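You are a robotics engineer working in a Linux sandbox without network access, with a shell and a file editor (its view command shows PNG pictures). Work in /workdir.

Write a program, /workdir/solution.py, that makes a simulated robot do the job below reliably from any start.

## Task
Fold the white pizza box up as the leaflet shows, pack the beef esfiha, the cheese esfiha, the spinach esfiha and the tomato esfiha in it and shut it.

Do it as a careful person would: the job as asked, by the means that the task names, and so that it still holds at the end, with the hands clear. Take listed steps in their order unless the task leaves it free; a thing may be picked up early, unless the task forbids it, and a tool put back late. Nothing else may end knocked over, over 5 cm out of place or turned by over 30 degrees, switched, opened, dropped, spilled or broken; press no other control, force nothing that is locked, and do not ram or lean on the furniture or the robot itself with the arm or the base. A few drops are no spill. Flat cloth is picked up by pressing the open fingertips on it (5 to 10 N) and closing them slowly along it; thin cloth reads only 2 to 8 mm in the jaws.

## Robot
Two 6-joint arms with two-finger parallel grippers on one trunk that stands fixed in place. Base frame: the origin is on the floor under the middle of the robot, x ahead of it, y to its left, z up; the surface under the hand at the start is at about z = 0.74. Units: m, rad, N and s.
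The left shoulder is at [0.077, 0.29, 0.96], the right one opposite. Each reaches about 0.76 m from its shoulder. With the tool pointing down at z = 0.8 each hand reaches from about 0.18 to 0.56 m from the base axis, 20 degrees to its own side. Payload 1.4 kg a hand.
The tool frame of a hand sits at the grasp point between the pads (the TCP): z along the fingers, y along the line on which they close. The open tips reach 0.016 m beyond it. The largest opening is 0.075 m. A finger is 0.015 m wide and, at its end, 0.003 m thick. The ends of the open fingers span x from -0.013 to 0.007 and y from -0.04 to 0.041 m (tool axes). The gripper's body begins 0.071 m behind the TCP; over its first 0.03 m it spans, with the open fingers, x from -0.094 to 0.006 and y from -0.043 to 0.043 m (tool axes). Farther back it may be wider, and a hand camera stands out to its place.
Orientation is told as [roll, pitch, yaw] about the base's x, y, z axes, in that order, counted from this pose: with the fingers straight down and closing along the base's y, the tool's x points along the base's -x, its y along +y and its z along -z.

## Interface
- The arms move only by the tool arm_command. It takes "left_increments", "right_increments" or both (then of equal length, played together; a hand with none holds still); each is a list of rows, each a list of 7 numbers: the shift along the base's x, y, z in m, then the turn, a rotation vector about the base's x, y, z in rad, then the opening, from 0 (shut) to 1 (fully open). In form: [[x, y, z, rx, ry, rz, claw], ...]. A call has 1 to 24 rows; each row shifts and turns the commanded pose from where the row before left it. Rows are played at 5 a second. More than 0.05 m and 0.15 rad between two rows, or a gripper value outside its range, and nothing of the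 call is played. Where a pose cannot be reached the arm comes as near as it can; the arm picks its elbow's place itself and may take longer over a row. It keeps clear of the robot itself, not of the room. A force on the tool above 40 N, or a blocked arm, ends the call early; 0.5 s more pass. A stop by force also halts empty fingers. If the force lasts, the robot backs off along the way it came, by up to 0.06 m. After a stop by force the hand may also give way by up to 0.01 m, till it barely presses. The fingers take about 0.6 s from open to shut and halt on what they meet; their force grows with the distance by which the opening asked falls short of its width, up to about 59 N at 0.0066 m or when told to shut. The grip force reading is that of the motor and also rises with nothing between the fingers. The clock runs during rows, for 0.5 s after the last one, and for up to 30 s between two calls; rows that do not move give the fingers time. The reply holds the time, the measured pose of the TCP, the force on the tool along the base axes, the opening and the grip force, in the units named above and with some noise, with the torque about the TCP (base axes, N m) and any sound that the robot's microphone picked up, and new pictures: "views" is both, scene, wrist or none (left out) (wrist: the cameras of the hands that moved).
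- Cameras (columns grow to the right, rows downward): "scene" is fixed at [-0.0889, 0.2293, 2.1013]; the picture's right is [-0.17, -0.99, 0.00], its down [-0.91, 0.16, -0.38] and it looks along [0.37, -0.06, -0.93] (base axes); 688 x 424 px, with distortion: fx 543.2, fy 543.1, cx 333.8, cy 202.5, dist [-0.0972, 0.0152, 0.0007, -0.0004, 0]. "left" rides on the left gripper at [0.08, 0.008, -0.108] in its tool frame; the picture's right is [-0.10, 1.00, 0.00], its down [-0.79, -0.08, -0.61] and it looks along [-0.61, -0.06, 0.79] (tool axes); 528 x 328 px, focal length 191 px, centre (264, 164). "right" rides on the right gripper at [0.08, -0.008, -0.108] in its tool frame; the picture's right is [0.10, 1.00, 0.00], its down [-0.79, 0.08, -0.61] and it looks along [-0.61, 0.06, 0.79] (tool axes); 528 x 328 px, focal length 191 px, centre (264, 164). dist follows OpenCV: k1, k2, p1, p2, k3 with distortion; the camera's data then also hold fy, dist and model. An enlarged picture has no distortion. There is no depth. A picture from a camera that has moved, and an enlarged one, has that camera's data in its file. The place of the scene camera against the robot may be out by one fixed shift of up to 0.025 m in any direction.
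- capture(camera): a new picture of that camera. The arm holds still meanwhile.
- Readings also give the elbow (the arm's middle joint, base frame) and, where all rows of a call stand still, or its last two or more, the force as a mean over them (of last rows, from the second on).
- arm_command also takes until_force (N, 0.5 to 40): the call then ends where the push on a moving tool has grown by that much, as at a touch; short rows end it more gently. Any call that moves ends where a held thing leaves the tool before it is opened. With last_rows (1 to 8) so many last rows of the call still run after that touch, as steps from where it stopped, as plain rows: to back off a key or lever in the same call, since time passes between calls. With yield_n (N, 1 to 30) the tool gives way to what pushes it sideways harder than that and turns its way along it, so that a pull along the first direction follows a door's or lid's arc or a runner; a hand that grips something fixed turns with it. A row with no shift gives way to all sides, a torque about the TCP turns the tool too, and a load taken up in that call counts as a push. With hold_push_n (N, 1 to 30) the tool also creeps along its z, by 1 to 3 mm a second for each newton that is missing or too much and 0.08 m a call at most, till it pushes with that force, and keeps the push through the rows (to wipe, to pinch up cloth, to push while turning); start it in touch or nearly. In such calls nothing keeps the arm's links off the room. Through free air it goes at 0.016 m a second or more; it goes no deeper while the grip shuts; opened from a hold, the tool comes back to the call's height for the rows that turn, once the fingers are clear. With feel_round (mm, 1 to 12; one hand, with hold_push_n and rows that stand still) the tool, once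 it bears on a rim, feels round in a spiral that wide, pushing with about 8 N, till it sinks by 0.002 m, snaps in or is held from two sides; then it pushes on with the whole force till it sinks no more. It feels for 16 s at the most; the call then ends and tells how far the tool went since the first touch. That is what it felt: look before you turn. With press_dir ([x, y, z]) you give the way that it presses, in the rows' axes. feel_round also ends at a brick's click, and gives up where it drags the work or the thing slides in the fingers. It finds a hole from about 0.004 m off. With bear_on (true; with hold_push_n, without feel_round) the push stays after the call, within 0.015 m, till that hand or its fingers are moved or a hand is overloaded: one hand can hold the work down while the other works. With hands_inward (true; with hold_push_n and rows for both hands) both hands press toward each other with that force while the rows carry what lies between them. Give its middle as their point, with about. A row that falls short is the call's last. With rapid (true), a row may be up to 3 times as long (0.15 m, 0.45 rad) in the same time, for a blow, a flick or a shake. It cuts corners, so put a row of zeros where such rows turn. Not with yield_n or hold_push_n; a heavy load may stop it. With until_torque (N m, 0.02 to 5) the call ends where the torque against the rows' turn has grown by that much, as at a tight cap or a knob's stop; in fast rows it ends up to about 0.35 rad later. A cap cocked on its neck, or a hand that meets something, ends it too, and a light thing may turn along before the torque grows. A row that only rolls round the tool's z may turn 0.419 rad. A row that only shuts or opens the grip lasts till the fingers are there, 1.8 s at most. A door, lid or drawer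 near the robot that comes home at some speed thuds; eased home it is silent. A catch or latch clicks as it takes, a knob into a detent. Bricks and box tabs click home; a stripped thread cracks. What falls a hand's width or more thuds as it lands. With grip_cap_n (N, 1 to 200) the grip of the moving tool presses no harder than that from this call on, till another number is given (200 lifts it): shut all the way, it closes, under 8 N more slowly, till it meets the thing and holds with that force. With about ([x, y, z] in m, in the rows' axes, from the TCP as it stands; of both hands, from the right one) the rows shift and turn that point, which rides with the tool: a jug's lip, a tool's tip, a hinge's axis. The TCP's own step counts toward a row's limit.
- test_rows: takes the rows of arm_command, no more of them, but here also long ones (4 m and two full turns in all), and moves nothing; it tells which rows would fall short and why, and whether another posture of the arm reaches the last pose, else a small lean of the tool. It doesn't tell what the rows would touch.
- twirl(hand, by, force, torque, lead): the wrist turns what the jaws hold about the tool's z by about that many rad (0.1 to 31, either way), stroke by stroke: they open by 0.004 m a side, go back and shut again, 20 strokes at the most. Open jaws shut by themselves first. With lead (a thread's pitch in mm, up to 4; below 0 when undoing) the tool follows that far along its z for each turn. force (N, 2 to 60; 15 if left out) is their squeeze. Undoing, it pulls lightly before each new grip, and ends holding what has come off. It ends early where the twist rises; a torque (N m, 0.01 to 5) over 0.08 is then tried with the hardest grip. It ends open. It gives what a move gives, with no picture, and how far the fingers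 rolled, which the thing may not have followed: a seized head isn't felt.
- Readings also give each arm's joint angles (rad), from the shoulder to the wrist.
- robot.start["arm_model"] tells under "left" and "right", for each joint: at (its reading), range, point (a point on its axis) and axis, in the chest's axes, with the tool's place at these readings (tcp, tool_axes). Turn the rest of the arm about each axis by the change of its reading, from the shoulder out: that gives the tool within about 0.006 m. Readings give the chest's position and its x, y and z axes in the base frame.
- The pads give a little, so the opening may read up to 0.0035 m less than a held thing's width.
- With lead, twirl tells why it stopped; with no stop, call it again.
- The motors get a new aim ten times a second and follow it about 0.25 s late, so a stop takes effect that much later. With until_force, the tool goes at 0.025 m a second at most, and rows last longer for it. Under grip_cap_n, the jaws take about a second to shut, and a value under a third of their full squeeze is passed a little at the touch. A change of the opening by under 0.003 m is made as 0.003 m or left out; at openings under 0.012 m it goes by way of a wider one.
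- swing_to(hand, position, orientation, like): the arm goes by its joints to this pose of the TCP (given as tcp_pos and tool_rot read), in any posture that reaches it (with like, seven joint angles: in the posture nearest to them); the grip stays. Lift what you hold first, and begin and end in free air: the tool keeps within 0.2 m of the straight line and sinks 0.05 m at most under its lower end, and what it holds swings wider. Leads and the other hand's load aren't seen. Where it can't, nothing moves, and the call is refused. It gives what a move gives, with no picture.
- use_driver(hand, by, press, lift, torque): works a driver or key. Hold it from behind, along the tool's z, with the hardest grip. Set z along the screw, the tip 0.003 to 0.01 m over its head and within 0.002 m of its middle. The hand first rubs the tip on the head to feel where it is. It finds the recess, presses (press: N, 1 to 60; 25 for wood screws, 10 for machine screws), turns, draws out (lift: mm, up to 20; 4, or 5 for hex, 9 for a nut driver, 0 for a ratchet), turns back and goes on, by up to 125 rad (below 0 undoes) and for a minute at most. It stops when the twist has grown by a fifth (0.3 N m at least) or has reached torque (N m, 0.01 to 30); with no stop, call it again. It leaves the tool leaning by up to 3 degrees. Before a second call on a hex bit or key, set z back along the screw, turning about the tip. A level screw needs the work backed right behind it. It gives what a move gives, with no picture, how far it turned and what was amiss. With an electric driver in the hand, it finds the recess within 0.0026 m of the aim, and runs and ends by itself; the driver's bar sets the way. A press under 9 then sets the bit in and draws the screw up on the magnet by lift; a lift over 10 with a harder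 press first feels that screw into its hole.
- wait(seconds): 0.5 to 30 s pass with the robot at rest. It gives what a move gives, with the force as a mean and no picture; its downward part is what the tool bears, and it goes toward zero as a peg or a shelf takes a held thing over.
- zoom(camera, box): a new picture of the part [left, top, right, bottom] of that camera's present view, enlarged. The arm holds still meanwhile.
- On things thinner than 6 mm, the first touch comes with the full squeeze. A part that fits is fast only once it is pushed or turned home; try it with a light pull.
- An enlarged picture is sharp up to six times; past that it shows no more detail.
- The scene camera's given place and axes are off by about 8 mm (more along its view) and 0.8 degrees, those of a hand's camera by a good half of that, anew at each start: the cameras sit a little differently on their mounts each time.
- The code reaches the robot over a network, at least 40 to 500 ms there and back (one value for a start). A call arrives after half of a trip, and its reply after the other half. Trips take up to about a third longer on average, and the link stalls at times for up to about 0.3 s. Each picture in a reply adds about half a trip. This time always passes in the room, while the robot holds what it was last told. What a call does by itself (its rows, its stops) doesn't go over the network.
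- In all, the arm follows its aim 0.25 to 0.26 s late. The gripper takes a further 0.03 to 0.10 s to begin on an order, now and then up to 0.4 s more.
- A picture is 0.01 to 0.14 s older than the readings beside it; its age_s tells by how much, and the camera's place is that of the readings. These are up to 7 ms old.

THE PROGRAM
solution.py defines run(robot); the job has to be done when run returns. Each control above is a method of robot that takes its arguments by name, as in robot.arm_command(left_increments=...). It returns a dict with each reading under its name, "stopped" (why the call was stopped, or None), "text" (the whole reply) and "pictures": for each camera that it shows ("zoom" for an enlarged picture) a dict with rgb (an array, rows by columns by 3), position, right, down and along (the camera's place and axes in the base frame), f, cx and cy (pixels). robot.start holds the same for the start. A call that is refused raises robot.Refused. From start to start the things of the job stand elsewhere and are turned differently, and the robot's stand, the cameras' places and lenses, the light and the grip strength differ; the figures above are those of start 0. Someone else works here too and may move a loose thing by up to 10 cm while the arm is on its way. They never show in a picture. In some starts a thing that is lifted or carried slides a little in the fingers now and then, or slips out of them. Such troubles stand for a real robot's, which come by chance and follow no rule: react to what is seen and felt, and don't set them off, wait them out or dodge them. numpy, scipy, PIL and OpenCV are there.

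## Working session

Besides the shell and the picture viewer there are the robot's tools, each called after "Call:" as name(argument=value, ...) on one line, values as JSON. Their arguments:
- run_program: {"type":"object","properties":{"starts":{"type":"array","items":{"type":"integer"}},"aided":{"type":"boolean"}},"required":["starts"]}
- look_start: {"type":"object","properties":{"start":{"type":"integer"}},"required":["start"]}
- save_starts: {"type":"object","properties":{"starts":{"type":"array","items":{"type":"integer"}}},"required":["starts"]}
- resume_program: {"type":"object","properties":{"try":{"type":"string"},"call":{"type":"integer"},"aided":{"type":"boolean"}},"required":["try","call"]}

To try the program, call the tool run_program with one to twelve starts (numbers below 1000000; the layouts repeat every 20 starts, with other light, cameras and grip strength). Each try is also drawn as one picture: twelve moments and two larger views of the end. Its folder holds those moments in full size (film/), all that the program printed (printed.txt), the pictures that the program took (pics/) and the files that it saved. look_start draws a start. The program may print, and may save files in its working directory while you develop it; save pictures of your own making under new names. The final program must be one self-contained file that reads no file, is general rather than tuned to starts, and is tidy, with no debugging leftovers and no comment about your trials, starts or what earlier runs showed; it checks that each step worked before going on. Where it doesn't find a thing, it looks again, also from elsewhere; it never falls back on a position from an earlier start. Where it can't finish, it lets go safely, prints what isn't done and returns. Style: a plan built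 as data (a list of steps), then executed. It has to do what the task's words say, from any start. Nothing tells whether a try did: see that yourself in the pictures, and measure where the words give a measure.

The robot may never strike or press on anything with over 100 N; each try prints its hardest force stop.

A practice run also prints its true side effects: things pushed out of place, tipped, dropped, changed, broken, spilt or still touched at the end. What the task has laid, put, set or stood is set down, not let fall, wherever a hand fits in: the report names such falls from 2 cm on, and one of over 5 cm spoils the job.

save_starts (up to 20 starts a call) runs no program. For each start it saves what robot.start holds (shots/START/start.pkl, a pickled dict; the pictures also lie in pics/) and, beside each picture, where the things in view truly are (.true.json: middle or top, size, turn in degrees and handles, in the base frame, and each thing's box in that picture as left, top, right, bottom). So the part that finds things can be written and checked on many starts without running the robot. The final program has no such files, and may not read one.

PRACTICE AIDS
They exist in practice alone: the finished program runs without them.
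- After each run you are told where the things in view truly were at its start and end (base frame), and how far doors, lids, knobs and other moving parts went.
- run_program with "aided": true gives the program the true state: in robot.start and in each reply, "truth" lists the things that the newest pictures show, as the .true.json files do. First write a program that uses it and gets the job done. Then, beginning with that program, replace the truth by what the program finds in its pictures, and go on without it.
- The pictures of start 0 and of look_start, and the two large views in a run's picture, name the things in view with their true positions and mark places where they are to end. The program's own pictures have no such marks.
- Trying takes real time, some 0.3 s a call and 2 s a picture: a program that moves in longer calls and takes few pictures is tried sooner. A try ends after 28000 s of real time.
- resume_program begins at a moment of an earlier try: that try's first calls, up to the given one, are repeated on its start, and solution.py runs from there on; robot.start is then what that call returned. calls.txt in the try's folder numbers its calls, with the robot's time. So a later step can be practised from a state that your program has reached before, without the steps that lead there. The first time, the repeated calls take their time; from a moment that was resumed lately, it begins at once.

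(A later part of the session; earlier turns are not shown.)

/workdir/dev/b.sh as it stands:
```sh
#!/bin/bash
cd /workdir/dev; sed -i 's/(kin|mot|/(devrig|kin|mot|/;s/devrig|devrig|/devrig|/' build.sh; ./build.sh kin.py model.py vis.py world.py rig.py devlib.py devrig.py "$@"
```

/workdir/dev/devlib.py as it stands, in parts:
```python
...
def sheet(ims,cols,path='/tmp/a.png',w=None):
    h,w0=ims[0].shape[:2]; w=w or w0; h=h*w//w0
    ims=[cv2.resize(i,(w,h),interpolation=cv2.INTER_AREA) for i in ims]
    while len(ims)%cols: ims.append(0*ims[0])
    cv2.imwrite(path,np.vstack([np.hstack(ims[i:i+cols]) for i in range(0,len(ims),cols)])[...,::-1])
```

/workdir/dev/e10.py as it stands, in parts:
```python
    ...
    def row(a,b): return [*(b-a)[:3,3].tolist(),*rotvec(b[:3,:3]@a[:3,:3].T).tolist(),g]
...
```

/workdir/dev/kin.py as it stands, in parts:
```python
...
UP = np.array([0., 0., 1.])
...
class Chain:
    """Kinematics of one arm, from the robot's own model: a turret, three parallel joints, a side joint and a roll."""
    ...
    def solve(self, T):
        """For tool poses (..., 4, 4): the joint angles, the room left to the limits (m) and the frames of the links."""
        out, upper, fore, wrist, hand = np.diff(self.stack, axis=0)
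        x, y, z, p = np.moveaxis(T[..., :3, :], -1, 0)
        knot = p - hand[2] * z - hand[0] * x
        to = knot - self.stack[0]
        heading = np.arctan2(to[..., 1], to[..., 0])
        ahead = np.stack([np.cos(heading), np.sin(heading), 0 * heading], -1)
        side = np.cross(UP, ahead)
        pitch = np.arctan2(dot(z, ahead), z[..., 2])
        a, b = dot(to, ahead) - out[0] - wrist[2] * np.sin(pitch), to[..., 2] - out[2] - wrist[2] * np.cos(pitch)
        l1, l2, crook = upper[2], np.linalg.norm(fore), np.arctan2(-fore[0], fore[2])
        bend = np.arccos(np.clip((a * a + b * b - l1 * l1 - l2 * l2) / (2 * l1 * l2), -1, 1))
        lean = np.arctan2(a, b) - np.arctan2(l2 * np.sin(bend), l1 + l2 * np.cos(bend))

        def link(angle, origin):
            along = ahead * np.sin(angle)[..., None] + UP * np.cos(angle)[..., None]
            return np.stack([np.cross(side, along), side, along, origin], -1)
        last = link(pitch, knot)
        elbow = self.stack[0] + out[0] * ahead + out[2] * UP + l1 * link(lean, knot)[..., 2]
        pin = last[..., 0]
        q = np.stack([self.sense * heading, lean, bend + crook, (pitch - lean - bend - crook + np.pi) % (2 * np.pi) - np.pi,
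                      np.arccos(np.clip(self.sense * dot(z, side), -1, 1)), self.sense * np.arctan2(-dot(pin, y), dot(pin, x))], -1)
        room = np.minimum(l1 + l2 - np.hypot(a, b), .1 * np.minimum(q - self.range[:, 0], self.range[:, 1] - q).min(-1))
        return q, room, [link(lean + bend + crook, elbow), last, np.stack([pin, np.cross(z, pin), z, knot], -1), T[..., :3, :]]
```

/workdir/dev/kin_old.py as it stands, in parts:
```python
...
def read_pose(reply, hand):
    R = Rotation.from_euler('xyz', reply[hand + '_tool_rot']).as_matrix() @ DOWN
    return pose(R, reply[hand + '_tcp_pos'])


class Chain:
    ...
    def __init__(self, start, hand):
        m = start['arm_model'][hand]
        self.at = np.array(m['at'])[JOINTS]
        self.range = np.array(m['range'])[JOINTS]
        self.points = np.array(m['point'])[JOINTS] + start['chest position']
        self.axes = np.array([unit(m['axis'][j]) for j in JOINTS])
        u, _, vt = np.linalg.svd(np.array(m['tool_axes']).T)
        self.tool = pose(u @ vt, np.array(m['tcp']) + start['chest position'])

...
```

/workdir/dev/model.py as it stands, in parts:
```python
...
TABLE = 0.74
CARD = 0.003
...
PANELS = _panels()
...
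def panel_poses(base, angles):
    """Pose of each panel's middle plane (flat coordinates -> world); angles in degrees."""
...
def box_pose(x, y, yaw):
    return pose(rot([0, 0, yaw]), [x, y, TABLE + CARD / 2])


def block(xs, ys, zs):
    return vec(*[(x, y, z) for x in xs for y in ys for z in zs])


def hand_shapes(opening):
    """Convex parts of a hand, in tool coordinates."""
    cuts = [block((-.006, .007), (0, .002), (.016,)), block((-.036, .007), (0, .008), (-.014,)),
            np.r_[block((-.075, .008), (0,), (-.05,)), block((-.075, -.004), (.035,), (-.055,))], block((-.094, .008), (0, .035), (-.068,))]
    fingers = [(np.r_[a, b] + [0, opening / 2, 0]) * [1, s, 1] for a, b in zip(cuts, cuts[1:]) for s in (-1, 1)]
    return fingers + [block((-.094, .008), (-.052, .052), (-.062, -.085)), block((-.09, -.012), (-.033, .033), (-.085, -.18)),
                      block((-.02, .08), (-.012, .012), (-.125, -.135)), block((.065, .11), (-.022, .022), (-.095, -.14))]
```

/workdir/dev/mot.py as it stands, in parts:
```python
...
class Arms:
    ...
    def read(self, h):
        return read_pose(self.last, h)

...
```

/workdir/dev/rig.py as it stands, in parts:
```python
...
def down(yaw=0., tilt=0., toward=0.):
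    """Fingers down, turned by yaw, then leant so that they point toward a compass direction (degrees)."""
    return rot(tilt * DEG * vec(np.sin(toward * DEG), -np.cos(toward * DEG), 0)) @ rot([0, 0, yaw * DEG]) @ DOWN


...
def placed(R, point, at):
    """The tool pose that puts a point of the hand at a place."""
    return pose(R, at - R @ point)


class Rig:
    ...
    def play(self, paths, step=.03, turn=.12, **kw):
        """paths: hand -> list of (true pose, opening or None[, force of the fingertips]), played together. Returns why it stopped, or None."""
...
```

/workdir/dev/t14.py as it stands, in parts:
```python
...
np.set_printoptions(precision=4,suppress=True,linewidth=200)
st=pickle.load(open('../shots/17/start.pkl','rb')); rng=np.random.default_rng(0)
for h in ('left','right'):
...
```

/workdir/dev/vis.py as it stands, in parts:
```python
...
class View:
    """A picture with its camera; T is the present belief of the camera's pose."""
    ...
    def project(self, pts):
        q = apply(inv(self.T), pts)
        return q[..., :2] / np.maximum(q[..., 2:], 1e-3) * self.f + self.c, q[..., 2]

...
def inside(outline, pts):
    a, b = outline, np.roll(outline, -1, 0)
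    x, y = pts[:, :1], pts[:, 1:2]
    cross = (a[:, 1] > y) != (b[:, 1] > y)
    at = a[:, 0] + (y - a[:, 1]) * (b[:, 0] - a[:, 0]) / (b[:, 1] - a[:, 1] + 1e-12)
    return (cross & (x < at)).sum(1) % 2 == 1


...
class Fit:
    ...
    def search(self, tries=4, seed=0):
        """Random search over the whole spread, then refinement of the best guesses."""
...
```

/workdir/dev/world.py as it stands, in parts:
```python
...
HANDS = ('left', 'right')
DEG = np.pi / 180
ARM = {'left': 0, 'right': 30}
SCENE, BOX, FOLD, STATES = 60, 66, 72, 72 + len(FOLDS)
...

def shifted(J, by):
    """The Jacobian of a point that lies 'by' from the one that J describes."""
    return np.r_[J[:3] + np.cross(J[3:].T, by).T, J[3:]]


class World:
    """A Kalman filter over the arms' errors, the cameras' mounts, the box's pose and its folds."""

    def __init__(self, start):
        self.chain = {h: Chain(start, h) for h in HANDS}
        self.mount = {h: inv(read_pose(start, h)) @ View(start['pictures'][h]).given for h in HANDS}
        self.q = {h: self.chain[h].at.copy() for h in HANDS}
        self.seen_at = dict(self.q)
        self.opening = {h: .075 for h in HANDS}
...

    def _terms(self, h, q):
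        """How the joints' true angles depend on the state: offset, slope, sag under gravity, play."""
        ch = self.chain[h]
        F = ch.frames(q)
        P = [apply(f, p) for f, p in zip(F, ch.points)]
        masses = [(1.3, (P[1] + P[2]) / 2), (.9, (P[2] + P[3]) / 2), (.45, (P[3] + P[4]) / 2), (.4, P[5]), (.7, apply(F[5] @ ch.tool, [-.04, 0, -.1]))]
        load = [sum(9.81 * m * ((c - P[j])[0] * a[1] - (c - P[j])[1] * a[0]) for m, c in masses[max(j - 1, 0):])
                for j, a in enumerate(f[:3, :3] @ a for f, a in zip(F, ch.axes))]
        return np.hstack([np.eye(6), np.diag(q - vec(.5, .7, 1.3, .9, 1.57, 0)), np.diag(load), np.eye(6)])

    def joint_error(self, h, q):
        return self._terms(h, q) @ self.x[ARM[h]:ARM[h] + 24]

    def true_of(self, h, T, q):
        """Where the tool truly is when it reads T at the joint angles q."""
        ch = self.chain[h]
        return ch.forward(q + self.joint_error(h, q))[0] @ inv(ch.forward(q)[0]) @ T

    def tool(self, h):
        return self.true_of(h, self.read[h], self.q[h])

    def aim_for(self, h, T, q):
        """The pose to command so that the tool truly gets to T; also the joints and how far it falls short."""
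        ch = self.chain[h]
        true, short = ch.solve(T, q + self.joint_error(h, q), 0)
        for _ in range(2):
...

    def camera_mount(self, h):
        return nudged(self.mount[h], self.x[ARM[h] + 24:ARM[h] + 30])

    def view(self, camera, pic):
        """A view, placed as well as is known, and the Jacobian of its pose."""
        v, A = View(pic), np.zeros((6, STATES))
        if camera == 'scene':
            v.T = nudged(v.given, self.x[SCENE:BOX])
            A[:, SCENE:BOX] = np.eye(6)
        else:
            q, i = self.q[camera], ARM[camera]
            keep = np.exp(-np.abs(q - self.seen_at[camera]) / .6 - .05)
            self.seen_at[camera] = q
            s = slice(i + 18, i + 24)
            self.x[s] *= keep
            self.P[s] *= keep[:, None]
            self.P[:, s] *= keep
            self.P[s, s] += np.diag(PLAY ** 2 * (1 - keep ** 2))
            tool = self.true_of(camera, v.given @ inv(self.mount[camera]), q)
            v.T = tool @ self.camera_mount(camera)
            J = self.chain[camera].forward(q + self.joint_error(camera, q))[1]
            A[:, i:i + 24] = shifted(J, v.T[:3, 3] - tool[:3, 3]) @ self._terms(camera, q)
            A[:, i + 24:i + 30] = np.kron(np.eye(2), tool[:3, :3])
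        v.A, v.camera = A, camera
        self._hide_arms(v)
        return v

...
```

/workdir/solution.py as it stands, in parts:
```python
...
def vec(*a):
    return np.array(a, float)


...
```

```bash
cd /workdir/dev; python - <<'E'
s=open('kin.py').read()
s=s.replace("""        elbow = self.stack[0] + out[0] * ahead + out[2] * UP + l1 * link(lean, knot)[..., 2]
""","""        first = link(lean, self.stack[0] + out[0] * ahead + out[2] * UP)
""").replace("[link(lean + bend + crook, elbow), last,","[first, link(lean + bend + crook, first[..., 3] + l1 * first[..., 2]), last,")
open('kin.py','w').write(s)
E
cat > t15.py <<'E'
from kin import *
import pickle,re
from scipy.optimize import least_squares
np.set_printoptions(precision=1,suppress=True,linewidth=200)
st=pickle.load(open('../shots/17/start.pkl','rb')); C={h:Chain(st,h) for h in('left','right')}
c=pickle.load(open('../runs/021_start17/col.pkl','rb'))
rows=[]
for L,R,d,g,t in c:
    if 'right hand would' in t: continue
    m=re.search(r'\(row (\d+): ([^;]*)',t)
    k,why=(int(m[1]),m[2]) if m else (24,'ok')
    kind='arm' if 'other arm' in why else 'body' if 'body' in why else 'ok'
    def at(r): T=L.copy(); T[:3,3]+=d*.012*(r-3); return T
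    if k>3: rows.append((at(k-1),R,g,'free',kind))
    if kind!='ok' and k>3: rows.append((at(k),R,g,kind,kind))
L=np.array([r[0] for r in rows]); R=np.array([r[1] for r in rows]); G=np.array([r[2] for r in rows]); K=np.array([r[3] for r in rows])
FL=C['left'].solve(L)[2]; FR=C['right'].solve(R)[2]
# link, x,y,z,r, pair(0 single,1 mirrored,2 finger)
S0=np.array([(0,0,0,0,55,0),(0,0,0,90,42,0),(0,0,0,180,42,0),(1,0,0,0,50,0),(1,-30,0,90,42,0),(1,-50,0,170,42,0),(1,-60,0,245,48,0),(2,-45,0,0,45,0),(3,0,0,0,42,0),(3,0,0,40,42,0),
    (4,-44,0,-100,42,0),(4,-70,30,-75,32,1),(4,-15,30,-75,32,1),(4,90,8,-115,36,0),(4,40,0,-125,24,0),(4,-35,12,-45,26,2),(4,-5,0,-5,18,2)],float)
link=S0[:,0].astype(int); pair=S0[:,5]; LK=np.repeat(link,np.where(pair>0,2,1))
def centres(F,S,G,mirror):
    out=[]
    for l,s,f in zip(link,S,pair):
        for sg in ((-1,1) if f else (mirror,)):
            p=np.tile(s[:3]/1000,(len(G),1)); p[:,1]=sg*(p[:,1]+(f==2)*G*.0375)
            out.append((F[l][:,:,:3]@p[:,:,None])[...,0]+F[l][:,:,3])
    return np.stack(out,1), np.repeat(S[:,3],np.where(pair>0,2,1))/1000
def dist(a,b): return np.sqrt(np.maximum((a*a).sum(-1)[:,:,None]+(b*b).sum(-1)[:,None]-2*a@b.transpose(0,2,1),0))
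def gaps(x):
    S=x[:-5].reshape(-1,4); X0,Z0,Y0,zb,rb=x[-5:]/1000
    a,r=centres(FL,S,G,1); b,_=centres(FR,S,G,-1)
    arm=(dist(a,b)-r[:,None]-r).min((1,2))
    h=LK>=2; ah,rh=a[:,h],r[h]
    e=np.stack([ah[...,0]-X0,np.abs(ah[...,1])-Y0,np.abs(ah[...,2]-Z0+.01)-.01],-1)
    plat=(np.linalg.norm(np.maximum(e,0),axis=-1)+np.minimum(e.max(-1),0)-rh).min(1)
    own=(dist(ah,a[:,LK==0])-rh[:,None]-r[LK==0]).min((1,2))
    foot=(np.linalg.norm(ah-[.06,.3,zb],axis=-1)-rh-rb).min(1)
    return arm*1000,np.minimum(np.minimum(plat,own),foot)*1000,np.argmin([plat,own,foot],0)
x0=np.r_[S0[:,1:5].ravel(),110,895,400,900,60]
def res(x):
    arm,body,_=gaps(x)
    free=K=='free'
    return np.r_[np.minimum(arm[free],0),np.minimum(body[free],0),np.maximum(arm[K=='arm'],0),np.maximum(body[K=='body'],0),(x-x0)*np.r_[np.full(len(x)-5,.25),.02,.02,.02,.05,.05]]
r=least_squares(res,x0,x_scale=10,max_nfev=40)
print(np.c_[link,r.x[:-5].reshape(-1,4),pair].round(0).astype(int).tolist(),r.x[-5:])
arm,body,w=gaps(r.x); print(np.bincount(w[K=='body']))
for n,v in (('free arm',arm[K=='free']),('free body',body[K=='free']),('hit arm',-arm[K=='arm']),('hit body',-body[K=='body'])): print(n,np.percentile(v,[0,1,3,10,50]))
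E
time OMP_NUM_THREADS=1 python t15.py
```

```text
[[0, 1, 1, 1, 56, 0], [0, 0, 0, 90, 42, 0], [0, 0, 0, 180, 42, 0], [1, 0, 0, 0, 50, 0], [1, -39, -2, 86, 31, 0], [1, -57, 2, 160, 35, 0], [1, -56, 2, 248, 50, 0], [2, -65, 0, -1, 36, 0], [3, -4, 2, 4, 37, 0], [3, -4, -32, 57, 13, 0], [4, -28, -6, -103, 16, 0], [4, -77, 46, -67, 8, 1], [4, -9, 42, -55, 9, 1], [4, 86, 4, -122, 11, 0], [4, 39, 10, -103, 8, 0], [4, -61, 34, -32, -3, 2], [4, 8, -3, -20, 4, 2]] [177.8 858.6 444.3 851.8  70.6]
[116   2   4]
free arm [-8.8 -5.4 -3.8 -1.6  9.1]
free body [-10.6  -5.3  -2.4   2.4 131.5]
hit arm [-9.8 -8.5 -5.2 -2.5  5. ]
hit body [-11.9 -10.4  -8.3  -5.6   3. ]
real	0m19.628s
user	0m16.276s
sys	0m3.329s
```

```bash
cd /workdir/dev; python - <<'E'
s=open('t15.py').read()
s=s.replace("plat=(np.linalg.norm(np.maximum(e,0),axis=-1)+np.minimum(e.max(-1),0)-rh).min(1)","plat=(np.linalg.norm(np.maximum(e,0),axis=-1)+np.minimum(e.max(-1),0)-rh)[:,~CAM[h]].min(1)")
s=s.replace("arm=(dist(a,b)-r[:,None]-r).min((1,2))","r=np.where(CAM,-1,r); arm=(dist(a,b)-r[:,None]-r).min((1,2))")
s=s.replace("def centres","CAM=np.repeat((S0[:,1]>30)&(link==4),np.where(pair>0,2,1))\ndef centres")
s=s.replace("110,895,400,900,60]","140,880,420,900,60]").replace("len(x)-5,.25","len(x)-5,.4")
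open('t16.py','w').write(s)
E
time OMP_NUM_THREADS=1 python t16.py
```

```text
[[0, 5, -2, 13, 51, 0], [0, 0, 0, 90, 42, 0], [0, 0, 0, 180, 42, 0], [1, 0, 0, 0, 50, 0], [1, -31, 0, 90, 40, 0], [1, -49, -3, 166, 45, 0], [1, -38, -7, 251, 49, 0], [2, -64, -17, 1, 25, 0], [3, 71, 15, -16, 19, 0], [3, -2, -7, 21, 29, 0], [4, -61, 6, -122, 22, 0], [4, -85, 46, -89, 11, 1], [4, 38, 42, -111, 1, 1], [4, 90, 8, -115, 36, 0], [4, 40, 0, -125, 24, 0], [4, -34, 21, -73, 8, 2], [4, 78, -15, -42, 14, 2]] [186.1 901.7 454.1 903.9  45.4]
[118   4]
free arm [-15.3 -11.5  -6.8  -3.    9.8]
free body [-20.6 -14.  -10.6  -4.8 105.5]
hit arm [-36.5 -22.  -17.3  -7.1   2.7]
hit body [-31.3 -24.2 -19.3  -7.7   5.2]
real	0m15.415s
user	0m12.792s
sys	0m2.586s
```

```bash
cd /workdir/dev; python - <<'E'
s=open('t15.py').read()
s=s.replace("np.minimum(arm[free],0),np.minimum(body[free],0),np.maximum(arm[K=='arm'],0),np.maximum(body[K=='body'],0)",".15*np.minimum(arm[free],0),.15*np.minimum(body[free],0),np.maximum(arm[K=='arm'],0),np.maximum(body[K=='body'],0)")
s=s.replace("len(x)-5,.25","len(x)-5,.8").replace("110,895,400,900,60]","150,880,420,900,60]")
s=s.replace("(4,-44,0,-100,42,0),(4,-70,30,-75,32,1),(4,-15,30,-75,32,1),(4,90,8,-115,36,0),(4,40,0,-125,24,0),(4,-35,12,-45,26,2),(4,-5,0,-5,18,2)","(4,-44,0,-100,36,0),(4,-75,35,-72,22,1),(4,-12,35,-72,22,1),(4,88,6,-117,28,0),(4,40,0,-128,16,0),(4,-35,8,-45,20,2),(4,-3,0,0,14,2)")
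open('t16.py','w').write(s)
E
time OMP_NUM_THREADS=1 python t16.py
```

```text
[[0, 1, 0, -1, 56, 0], [0, 0, 0, 90, 42, 0], [0, 0, 0, 180, 42, 0], [1, 0, 0, 0, 50, 0], [1, -31, 0, 90, 41, 0], [1, -50, 0, 170, 41, 0], [1, -58, -3, 246, 49, 0], [2, -49, -1, 3, 47, 0], [3, 3, 0, -1, 44, 0], [3, 1, 1, 39, 35, 0], [4, -41, 0, -102, 28, 0], [4, -79, 39, -77, 16, 1], [4, -9, 33, -64, 17, 1], [4, 81, 8, -117, 18, 0], [4, 39, 2, -127, 10, 0], [4, -38, 13, -43, 12, 2], [4, -2, 3, -3, 13, 2]] [184.9 867.1 439.1 900.1  49.7]
[118   2   2]
free arm [-31.  -24.6 -18.9 -14.4  -0. ]
free body [-24.7 -18.4 -12.5  -7.  120.5]
hit arm [-9.2 -4.4 -1.5  3.2 14.6]
hit body [-4.7 -3.6 -3.3 -0.5 12.2]
real	0m23.937s
user	0m19.759s
sys	0m4.152s
```

```bash
cd /workdir/dev; cat > t17.py <<'E'
from devlib import *
import pickle
ims=[]
for s in (0,1,2,4,5,9):
    st=pickle.load(open(f'../shots/{s}/start.pkl','rb')); v=View(st['pictures']['scene']); im=v.rgb.copy()
    im=np.uint8(255*(im/255.)**.6)
    for X,Z,c in((.13,.9,(255,0,0)),(.17,.88,(0,255,0))):
        p=v.project(vec((-.1,.43,Z),(X,.43,Z),(X,-.43,Z),(-.1,-.43,Z)))[0]
        cv2.polylines(im,[np.int32(p)],False,c,1)
    ims.append(cv2.resize(im,(688,424)))
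sheet(ims,2,w=600)
E
python t17.py
```

```text
(no output)
```

View /tmp/a.png

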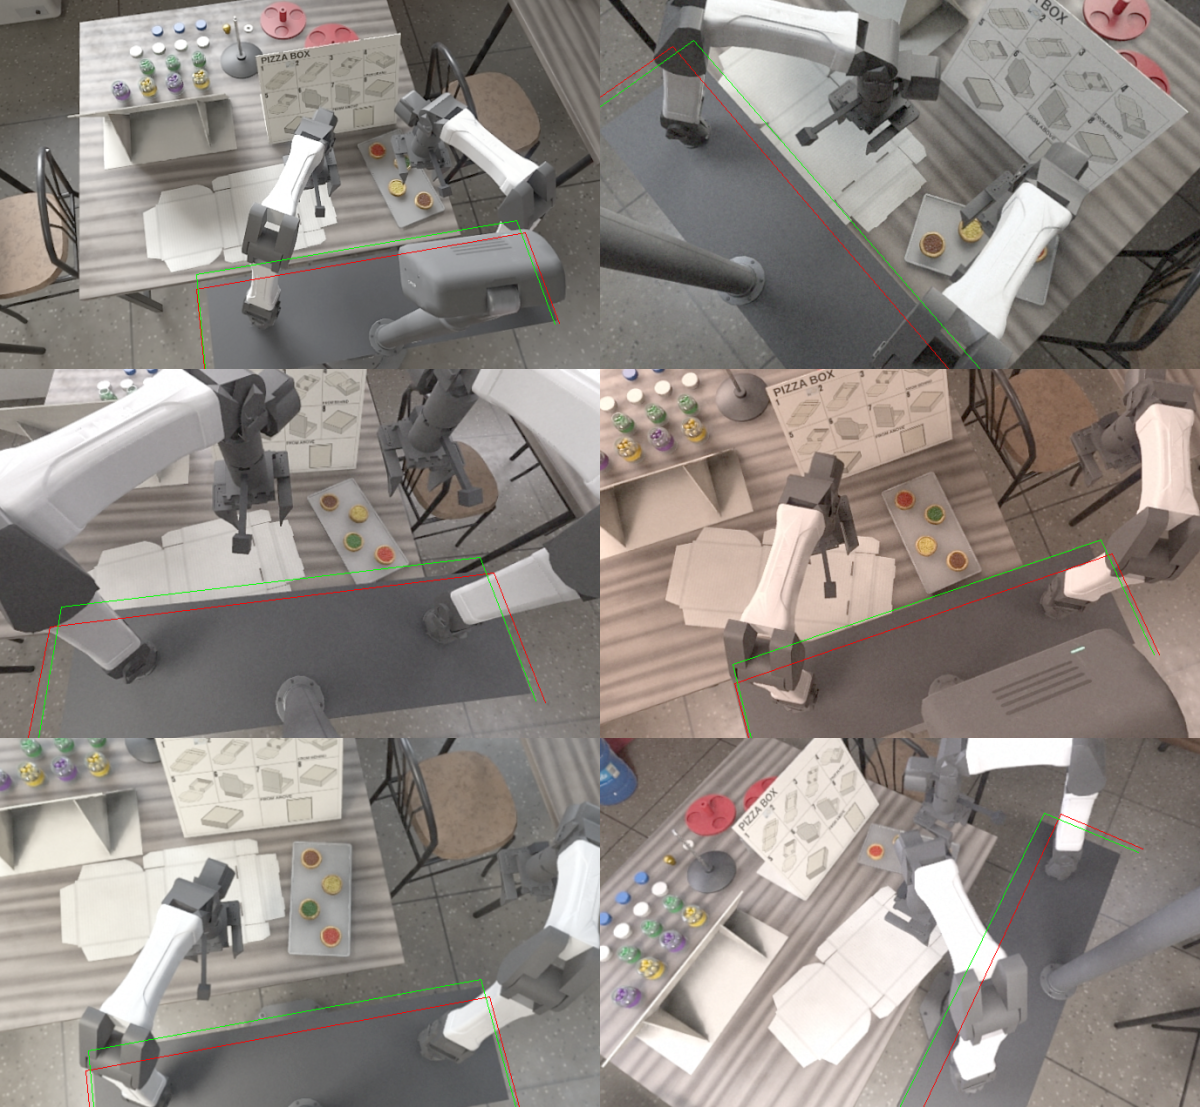

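```bash
cd /workdir/dev; rm -f kin_old.py; cat > kin.py <<'E'
import cv2
import numpy as np
from scipy.spatial import ConvexHull, cKDTree
from scipy.spatial.transform import Rotation

DEG = np.pi / 180
UP = np.array([0., 0., 1.])
DOWN = np.diag([-1., 1., -1.])
JOINTS = [0, 1, 3, 4, 5, 6]


def vec(*a):
    return np.array(a, float)


def unit(v):
    return np.asarray(v, float) / np.linalg.norm(v)


def dot(a, b):
    return (a * b).sum(-1)


def grid(*axes):
    """All combinations of the values, one a row."""
    return np.stack(np.meshgrid(*axes, indexing='ij'), -1).reshape(-1, len(axes)).astype(float)


def rot(turn):
    turn = np.array(turn, float)
    return Rotation.from_rotvec(turn.reshape(-1, 3)).as_matrix().reshape(turn.shape[:-1] + (3, 3))


def spin(axis, degrees):
    return rot(np.multiply.outer(np.radians(degrees), axis))


def rotvec(R):
    return Rotation.from_matrix(R).as_rotvec()


def pose(R=np.eye(3), p=(0, 0, 0)):
    T = np.zeros(np.broadcast_shapes(R.shape[:-2], np.shape(p)[:-1]) + (4, 4))
    T[..., :3, :3], T[..., :3, 3], T[..., 3, 3] = R, p, 1
    return T


def inv(T):
    return np.linalg.inv(T)


def apply(T, pts):
    pts = np.asarray(pts, float)
    return pts @ np.swapaxes(T[..., :3, :3], -1, -2) + (T[..., :3, 3] if pts.ndim == 1 else T[..., None, :3, 3])


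def turn_about(point, axis, angle):
    R = rot(np.multiply.outer(angle, axis))
    return pose(R, point - R @ point)


def moved(T, by):
    return pose(T[..., :3, :3], T[..., :3, 3] + by)


def placed(R, point, at):
    """The tool pose that puts a point of the hand at a place."""
    return pose(R, at - (R @ np.asarray(point)[..., None])[..., 0])


def down(yaw=0., tilt=0., toward=0.):
    """Fingers down, turned by yaw, then leant so that they point toward a compass direction (degrees)."""
    return spin(UP, toward) @ spin((0, -1, 0), tilt) @ spin(UP, np.subtract(yaw, toward)) @ DOWN


def read_pose(reply, hand):
    return pose(Rotation.from_euler('xyz', reply[hand + '_tool_rot']).as_matrix() @ DOWN, reply[hand + '_tcp_pos'])


class Chain:
    """Kinematics of one arm, from the robot's own model: a turret, three parallel joints, a side joint and a roll."""

    def __init__(self, start, hand):
        model = start['arm_model'][hand]
        self.at, self.range = np.array(model['at'])[JOINTS], np.array(model['range'])[JOINTS]
        self.points = np.array(model['point'])[JOINTS] + start['chest position']
        self.axes = np.array([unit(model['axis'][j]) for j in JOINTS])
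        u, _, vt = np.linalg.svd(np.array(model['tool_axes']).T)
        self.tool = pose(u @ vt, np.array(model['tcp']) + start['chest position'])
        self.upright = self.frames(vec(0, 0, 0, 0, np.pi / 2, 0))
        self.stack = np.array([apply(f, p) for f, p in zip(self.upright, self.points)])
        self.stack[4, 0], self.stack[5] = self.stack[5, 0], (self.upright[5] @ self.tool)[:3, 3]

    def frames(self, q):
        T, out = np.eye(4), []
        for j in range(6):
            T = T @ turn_about(self.points[j], self.axes[j], q[..., j] - self.at[j])
            out.append(T)
        return out

    def forward(self, q):
        return self.frames(q)[5] @ self.tool

    def jacobian(self, q, point):
        """How a point that rides on the hand shifts, and how the hand turns, with each joint."""
        F = self.frames(q)
        axes = np.array([f[:3, :3] @ a for f, a in zip(F, self.axes)])
        points = np.array([apply(f, p) for f, p in zip(F, self.points)])
        return np.vstack([np.cross(axes, point - points).T, axes.T])

    def solve(self, T):
        """The joint angles for tool poses, and the reach that is to spare."""
        out, upper, fore, wrist, hand = np.diff(self.stack, axis=0)
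        x, y, z, p = np.moveaxis(T[..., :3, :], -1, 0)
        to = p - hand[2] * z - hand[0] * x - self.stack[0]
        heading = np.arctan2(to[..., 1], to[..., 0])
        ahead = np.stack([np.cos(heading), np.sin(heading), 0 * heading], -1)
        side, pitch = np.cross(UP, ahead), np.arctan2(dot(z, ahead), z[..., 2])
        a, b = dot(to, ahead) - out[0] - wrist[2] * np.sin(pitch), to[..., 2] - out[2] - wrist[2] * np.cos(pitch)
        l1, l2 = upper[2], np.linalg.norm(fore)
        bend = np.arccos(np.clip((a * a + b * b - l1 * l1 - l2 * l2) / (2 * l1 * l2), -1, 1))
        lean = np.arctan2(a, b) - np.arctan2(l2 * np.sin(bend), l1 + l2 * np.cos(bend))
        elbow = bend + np.arctan2(-fore[0], fore[2])
        pin = ahead * np.cos(pitch)[..., None] - UP * np.sin(pitch)[..., None]
        sense = np.sign(self.axes[0][2])
        q = [sense * heading, lean, elbow, (pitch - lean - elbow + np.pi) % (2 * np.pi) - np.pi,
             np.arccos(np.clip(sense * dot(z, side), -1, 1)), sense * np.arctan2(-dot(pin, y), dot(pin, x))]
        return np.stack(q, -1), l1 + l2 - np.hypot(a, b)
E
python - <<'E'
s=open('world.py').read()
a=s.index('def shifted'); b=s.index('class World')
s=s[:a]+s[b:]
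s=s.replace("DEG = np.pi / 180\n","")
a=s.index('    def _terms'); b=s.index('    def camera_mount')
s=s[:a]+'''    def _terms(self, h, q):
        """How the joints' true angles depend on the state: offset, slope, sag under gravity, play."""
        ch = self.chain[h]
        F = ch.frames(q)
        P = [apply(f, p) for f, p in zip(F, ch.points)]
        masses = [(1.3, (P[1] + P[2]) / 2), (.9, (P[2] + P[3]) / 2), (.45, (P[3] + P[4]) / 2), (.4, P[5]), (.7, apply(F[5] @ ch.tool, [-.04, 0, -.1]))]
        load = [np.cross(sum(9.81 * m * (c - P[j]) for m, c in masses[max(j - 1, 0):]), F[j][..., :3, :3] @ ch.axes[j])[..., 2] for j in range(6)]
        return np.stack([np.ones_like(q), q - vec(.5, .7, 1.3, .9, 1.57, 0), np.stack(load, -1), np.ones_like(q)], -2)

    def joint_error(self, h, q):
        return (self._terms(h, q) * self.x[ARM[h]:ARM[h] + 24].reshape(4, 6)).sum(-2)

    def true_of(self, h, T, q):
        """Where the tool truly is when it reads T at the joint angles q."""
        ch = self.chain[h]
        return ch.forward(q + self.joint_error(h, q)) @ inv(ch.forward(q)) @ T

    def tool(self, h):
        return self.true_of(h, self.read[h], self.q[h])

    def command_for(self, h, true):
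        """The joint readings at which the joints truly stand at these angles."""
        return true - self.joint_error(h, true - self.joint_error(h, true))

'''+s[b:]
s=s.replace('''            J = self.chain[camera].forward(q + self.joint_error(camera, q))[1]
            A[:, i:i + 24] = shifted(J, v.T[:3, 3] - tool[:3, 3]) @ self._terms(camera, q)
''','''            J = self.chain[camera].jacobian(q + self.joint_error(camera, q), v.T[:3, 3])
            A[:, i:i + 24] = np.tile(J, 4) * self._terms(camera, q).ravel()
''')
open('world.py','w').write(s)
s=open('model.py').read()
s=s.replace('''def block(xs, ys, zs):
    return vec(*[(x, y, z) for x in xs for y in ys for z in zs])


''','').replace('block(','grid(')
open('model.py','w').write(s)
s=open('world.py').read().replace('block(','grid('); open('world.py','w').write(s)
E
cat > space.py <<'E'
from world import *

TIP = vec(0, 0, .016)
WIDE = .075
ARM_BALLS = [(1, 0, 0, 56), (1, 0, 90, 42), (1, 0, 180, 42), (2, 0, 264, 50), (2, -31, 354, 41), (2, -50, 434, 41), (2, -58, 510, 49),
             (3, -109, 586, 47), (4, -57, 582, 44), (4, -59, 622, 35)]
HAND_BALLS = vec((-41, 0, -102, 28), (-79, 39, -77, 16), (-79, -39, -77, 16), (-9, 33, -64, 17), (-9, -33, -64, 17), (85, 0, -117, 26), (39, 0, -127, 10)) / 1000
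FINGER_BALLS = vec((-38, 13, -43, 12), (-2, 3, -3, 13)) / 1000
PLATFORM = vec(-.3, -.44, .847), vec(.185, .44, .867)


def other(h):
    return HANDS[h == 'left']


def hand_points(opening, step=.008):
    """Points on the skin of a hand, in tool coordinates."""
    pts = []
    for part in hand_shapes(opening):
        for a, b, c in part[ConvexHull(part).simplices]:
            n = int(max(np.linalg.norm(e) for e in (a - b, b - c, c - a)) / step) + 1
            pts += [a + (b - a) * i / n + (c - a) * j / n for i in range(n + 1) for j in range(n + 1 - i)]
    pts = np.array(pts)
    return pts[np.unique(np.round(pts / step), axis=0, return_index=True)[1]]


def _card_points(step=.005):
    pts = {}
    for name, (_, _, _, outline) in PANELS.items():
        lo, hi = outline.min(0) + 1e-4, outline.max(0) - 1e-4
        flat = grid(*[np.linspace(a, b, int((b - a) / step) + 2) for a, b in zip(lo, hi)], [0])
        pts[name] = flat[inside(outline, flat)]
    return pts


CARD_POINTS = _card_points()


def card_cloud(base, angles, leave=()):
    poses = panel_poses(base, angles)
    return np.vstack([apply(poses[k], pts) for k, pts in CARD_POINTS.items() if k not in leave])


class Stance:
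    """An arm at some true tool poses (or true joint angles): how much room it has there, in m."""

    def __init__(self, world, h, T=None, opening=0., q=None):
        ch = world.chain[h]
        q, spare = ch.solve(T) if q is None else (q, np.inf)
        told = world.command_for(h, q)
        self.q, self.T, self.opening = q, ch.forward(q), opening
        limits = .1 * np.minimum(told - ch.range[:, 0], ch.range[:, 1] - told).min(-1)
        self.reach = np.minimum(np.minimum(spare, ch.solve(ch.forward(told))[1]), limits)
        F = ch.frames(np.stack([q, told]))
        fingers = [(x, s * (y + opening / 2), z, r) for x, y, z, r in FINGER_BALLS for s in (-1, 1)]
        hand = np.r_[HAND_BALLS, fingers]
        arm = [apply(F[j] @ inv(ch.upright[j]), ch.stack[1] + vec(x, 0, z) / 1000) for j, x, z, _ in ARM_BALLS]
        self.balls = np.concatenate([np.stack(arm, -2), apply(F[5] @ ch.tool, hand[:, :3])], -2)
        self.radii = np.r_[[r / 1000 for *_, r in ARM_BALLS], hand[:, 3]]
        wrist, r = self.balls[..., 7:, :], self.radii[7:]
        platform = np.linalg.norm(wrist - np.clip(wrist, *PLATFORM), axis=-1) - r
        shoulder = np.linalg.norm(wrist[..., None, :] - self.balls[..., None, :2, :], axis=-1) - r[:, None] - self.radii[:2]
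        self.body = np.minimum(platform, shoulder.min(-1)).min((0, -1))
        self.own = np.minimum(self.reach, self.body)

    def gap_to_arm(self, arm):
        """The least gap to the other arm, over all of that arm's poses."""
        gaps = []
        for mine, theirs in zip(self.balls, arm.balls):
            b = theirs.reshape(-1, 3)
            d = np.sqrt(np.maximum(dot(mine, mine)[..., None] + dot(b, b) - 2 * mine @ b.T, 0))
            gaps.append(((d - np.resize(arm.radii, len(b))).min(-1) - self.radii).min(-1))
        return np.minimum(*gaps)

    def gap_to_things(self, cloud, tips=.025, most=.03):
        """The least gap to a cloud of points and, but for the fingertips, to the table."""
        skin = hand_skin(round(self.opening, 3))
        pts = apply(self.T, skin)
        gap = (pts[..., skin[:, 2] < TIP[2] - tips, 2] - TABLE - CARD).min(-1)
        gap = np.minimum(gap, (self.balls[0, ..., :10, 2] - self.radii[:10] - TABLE).min(-1))
        if cloud.n:
            gap = np.minimum(gap, cloud.query(pts, distance_upper_bound=most)[0].min(-1) - .003)
            gap = np.minimum(gap, (cloud.query(self.balls[0, ..., 4:10, :], distance_upper_bound=.1)[0] - self.radii[4:10]).min(-1))
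        return np.minimum(gap, most)


hand_skin = lru_cache(None)(hand_points)


def squeeze(gap, wanted):
    """A cost that rises as a gap falls under what is wanted, steeply once it is gone."""
    return np.maximum(1 - gap / wanted, 0) ** 2 + np.maximum(-gap, 0) * 1000
E
sed -i 's/^import cv2$/from functools import lru_cache\n\nimport cv2/' kin.py; cat build.sh
cat > t18.py <<'E'
from space import *
from devlib import *
import pickle,time
np.set_printoptions(precision=1,suppress=True,linewidth=200)
st=pickle.load(open('../shots/17/start.pkl','rb')); W=World(st)
t=time.time(); print(len(hand_skin(0.)),len(hand_skin(.075)),time.time()-t)
g=grid(np.arange(-40,181,20),np.arange(0,56,8),np.arange(0,131,20)); R=down(*g.T)
t=time.time(); S=Stance(W,'right',placed(R,TIP,vec(.42,.12,.743))); print(len(g),time.time()-t)
L=Stance(W,'left',placed(down(-90,14,0),TIP,vec((.25,.18,.745),(.3,.18,.78),(.33,.18,.76))),.03)
t=time.time(); a=S.gap_to_arm(L); print(time.time()-t)
c=card_cloud(box_pose(.38,.15,0),dict(sideF=90)); c=cKDTree(c[c[:,2]>.747])
t=time.time(); b=S.gap_to_things(c); print(time.time()-t)
cost=squeeze(S.reach,.015)+squeeze(S.body,.015)+squeeze(a,.02)+squeeze(b,.012)+(g[:,1]/60)**2
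for i in np.argsort(cost)[:5]: print(g[i],np.r_[S.reach[i],S.body[i],a[i],b[i]]*1000,cost[i])
print(L.own)
E
python t18.py
```

```text
#!/bin/bash
# usage: build.sh a.py b.py ... -> ../solution.py
cd /workdir/dev
cat "$@" | grep -vE '^from (devrig|kin|mot|vis|model|job|devlib|world|rig|food|seq) import' > ../solution.py
python3 -m py_compile ../solution.py
1596 1735 0.15011000633239746
588 0.018378257751464844
0.04178190231323242
0.200408935546875
[ 80.  24. 100.] [  9.7 194.3  24.4  12.8] 0.286257286666707
[60. 24. 80.] [ 29.1 159.   12.4  17.2] 0.302583674232614
[60. 32. 80.] [ 58.  159.5  16.6  18.1] 0.31309879270073565
[40. 24. 80.] [ 27.1 135.8  24.    7.2] 0.3208530336350608
[40. 32. 80.] [ 55.1 135.5  27.7   8.5] 0.3680221479135869
[-0.   0.   0.1]
```

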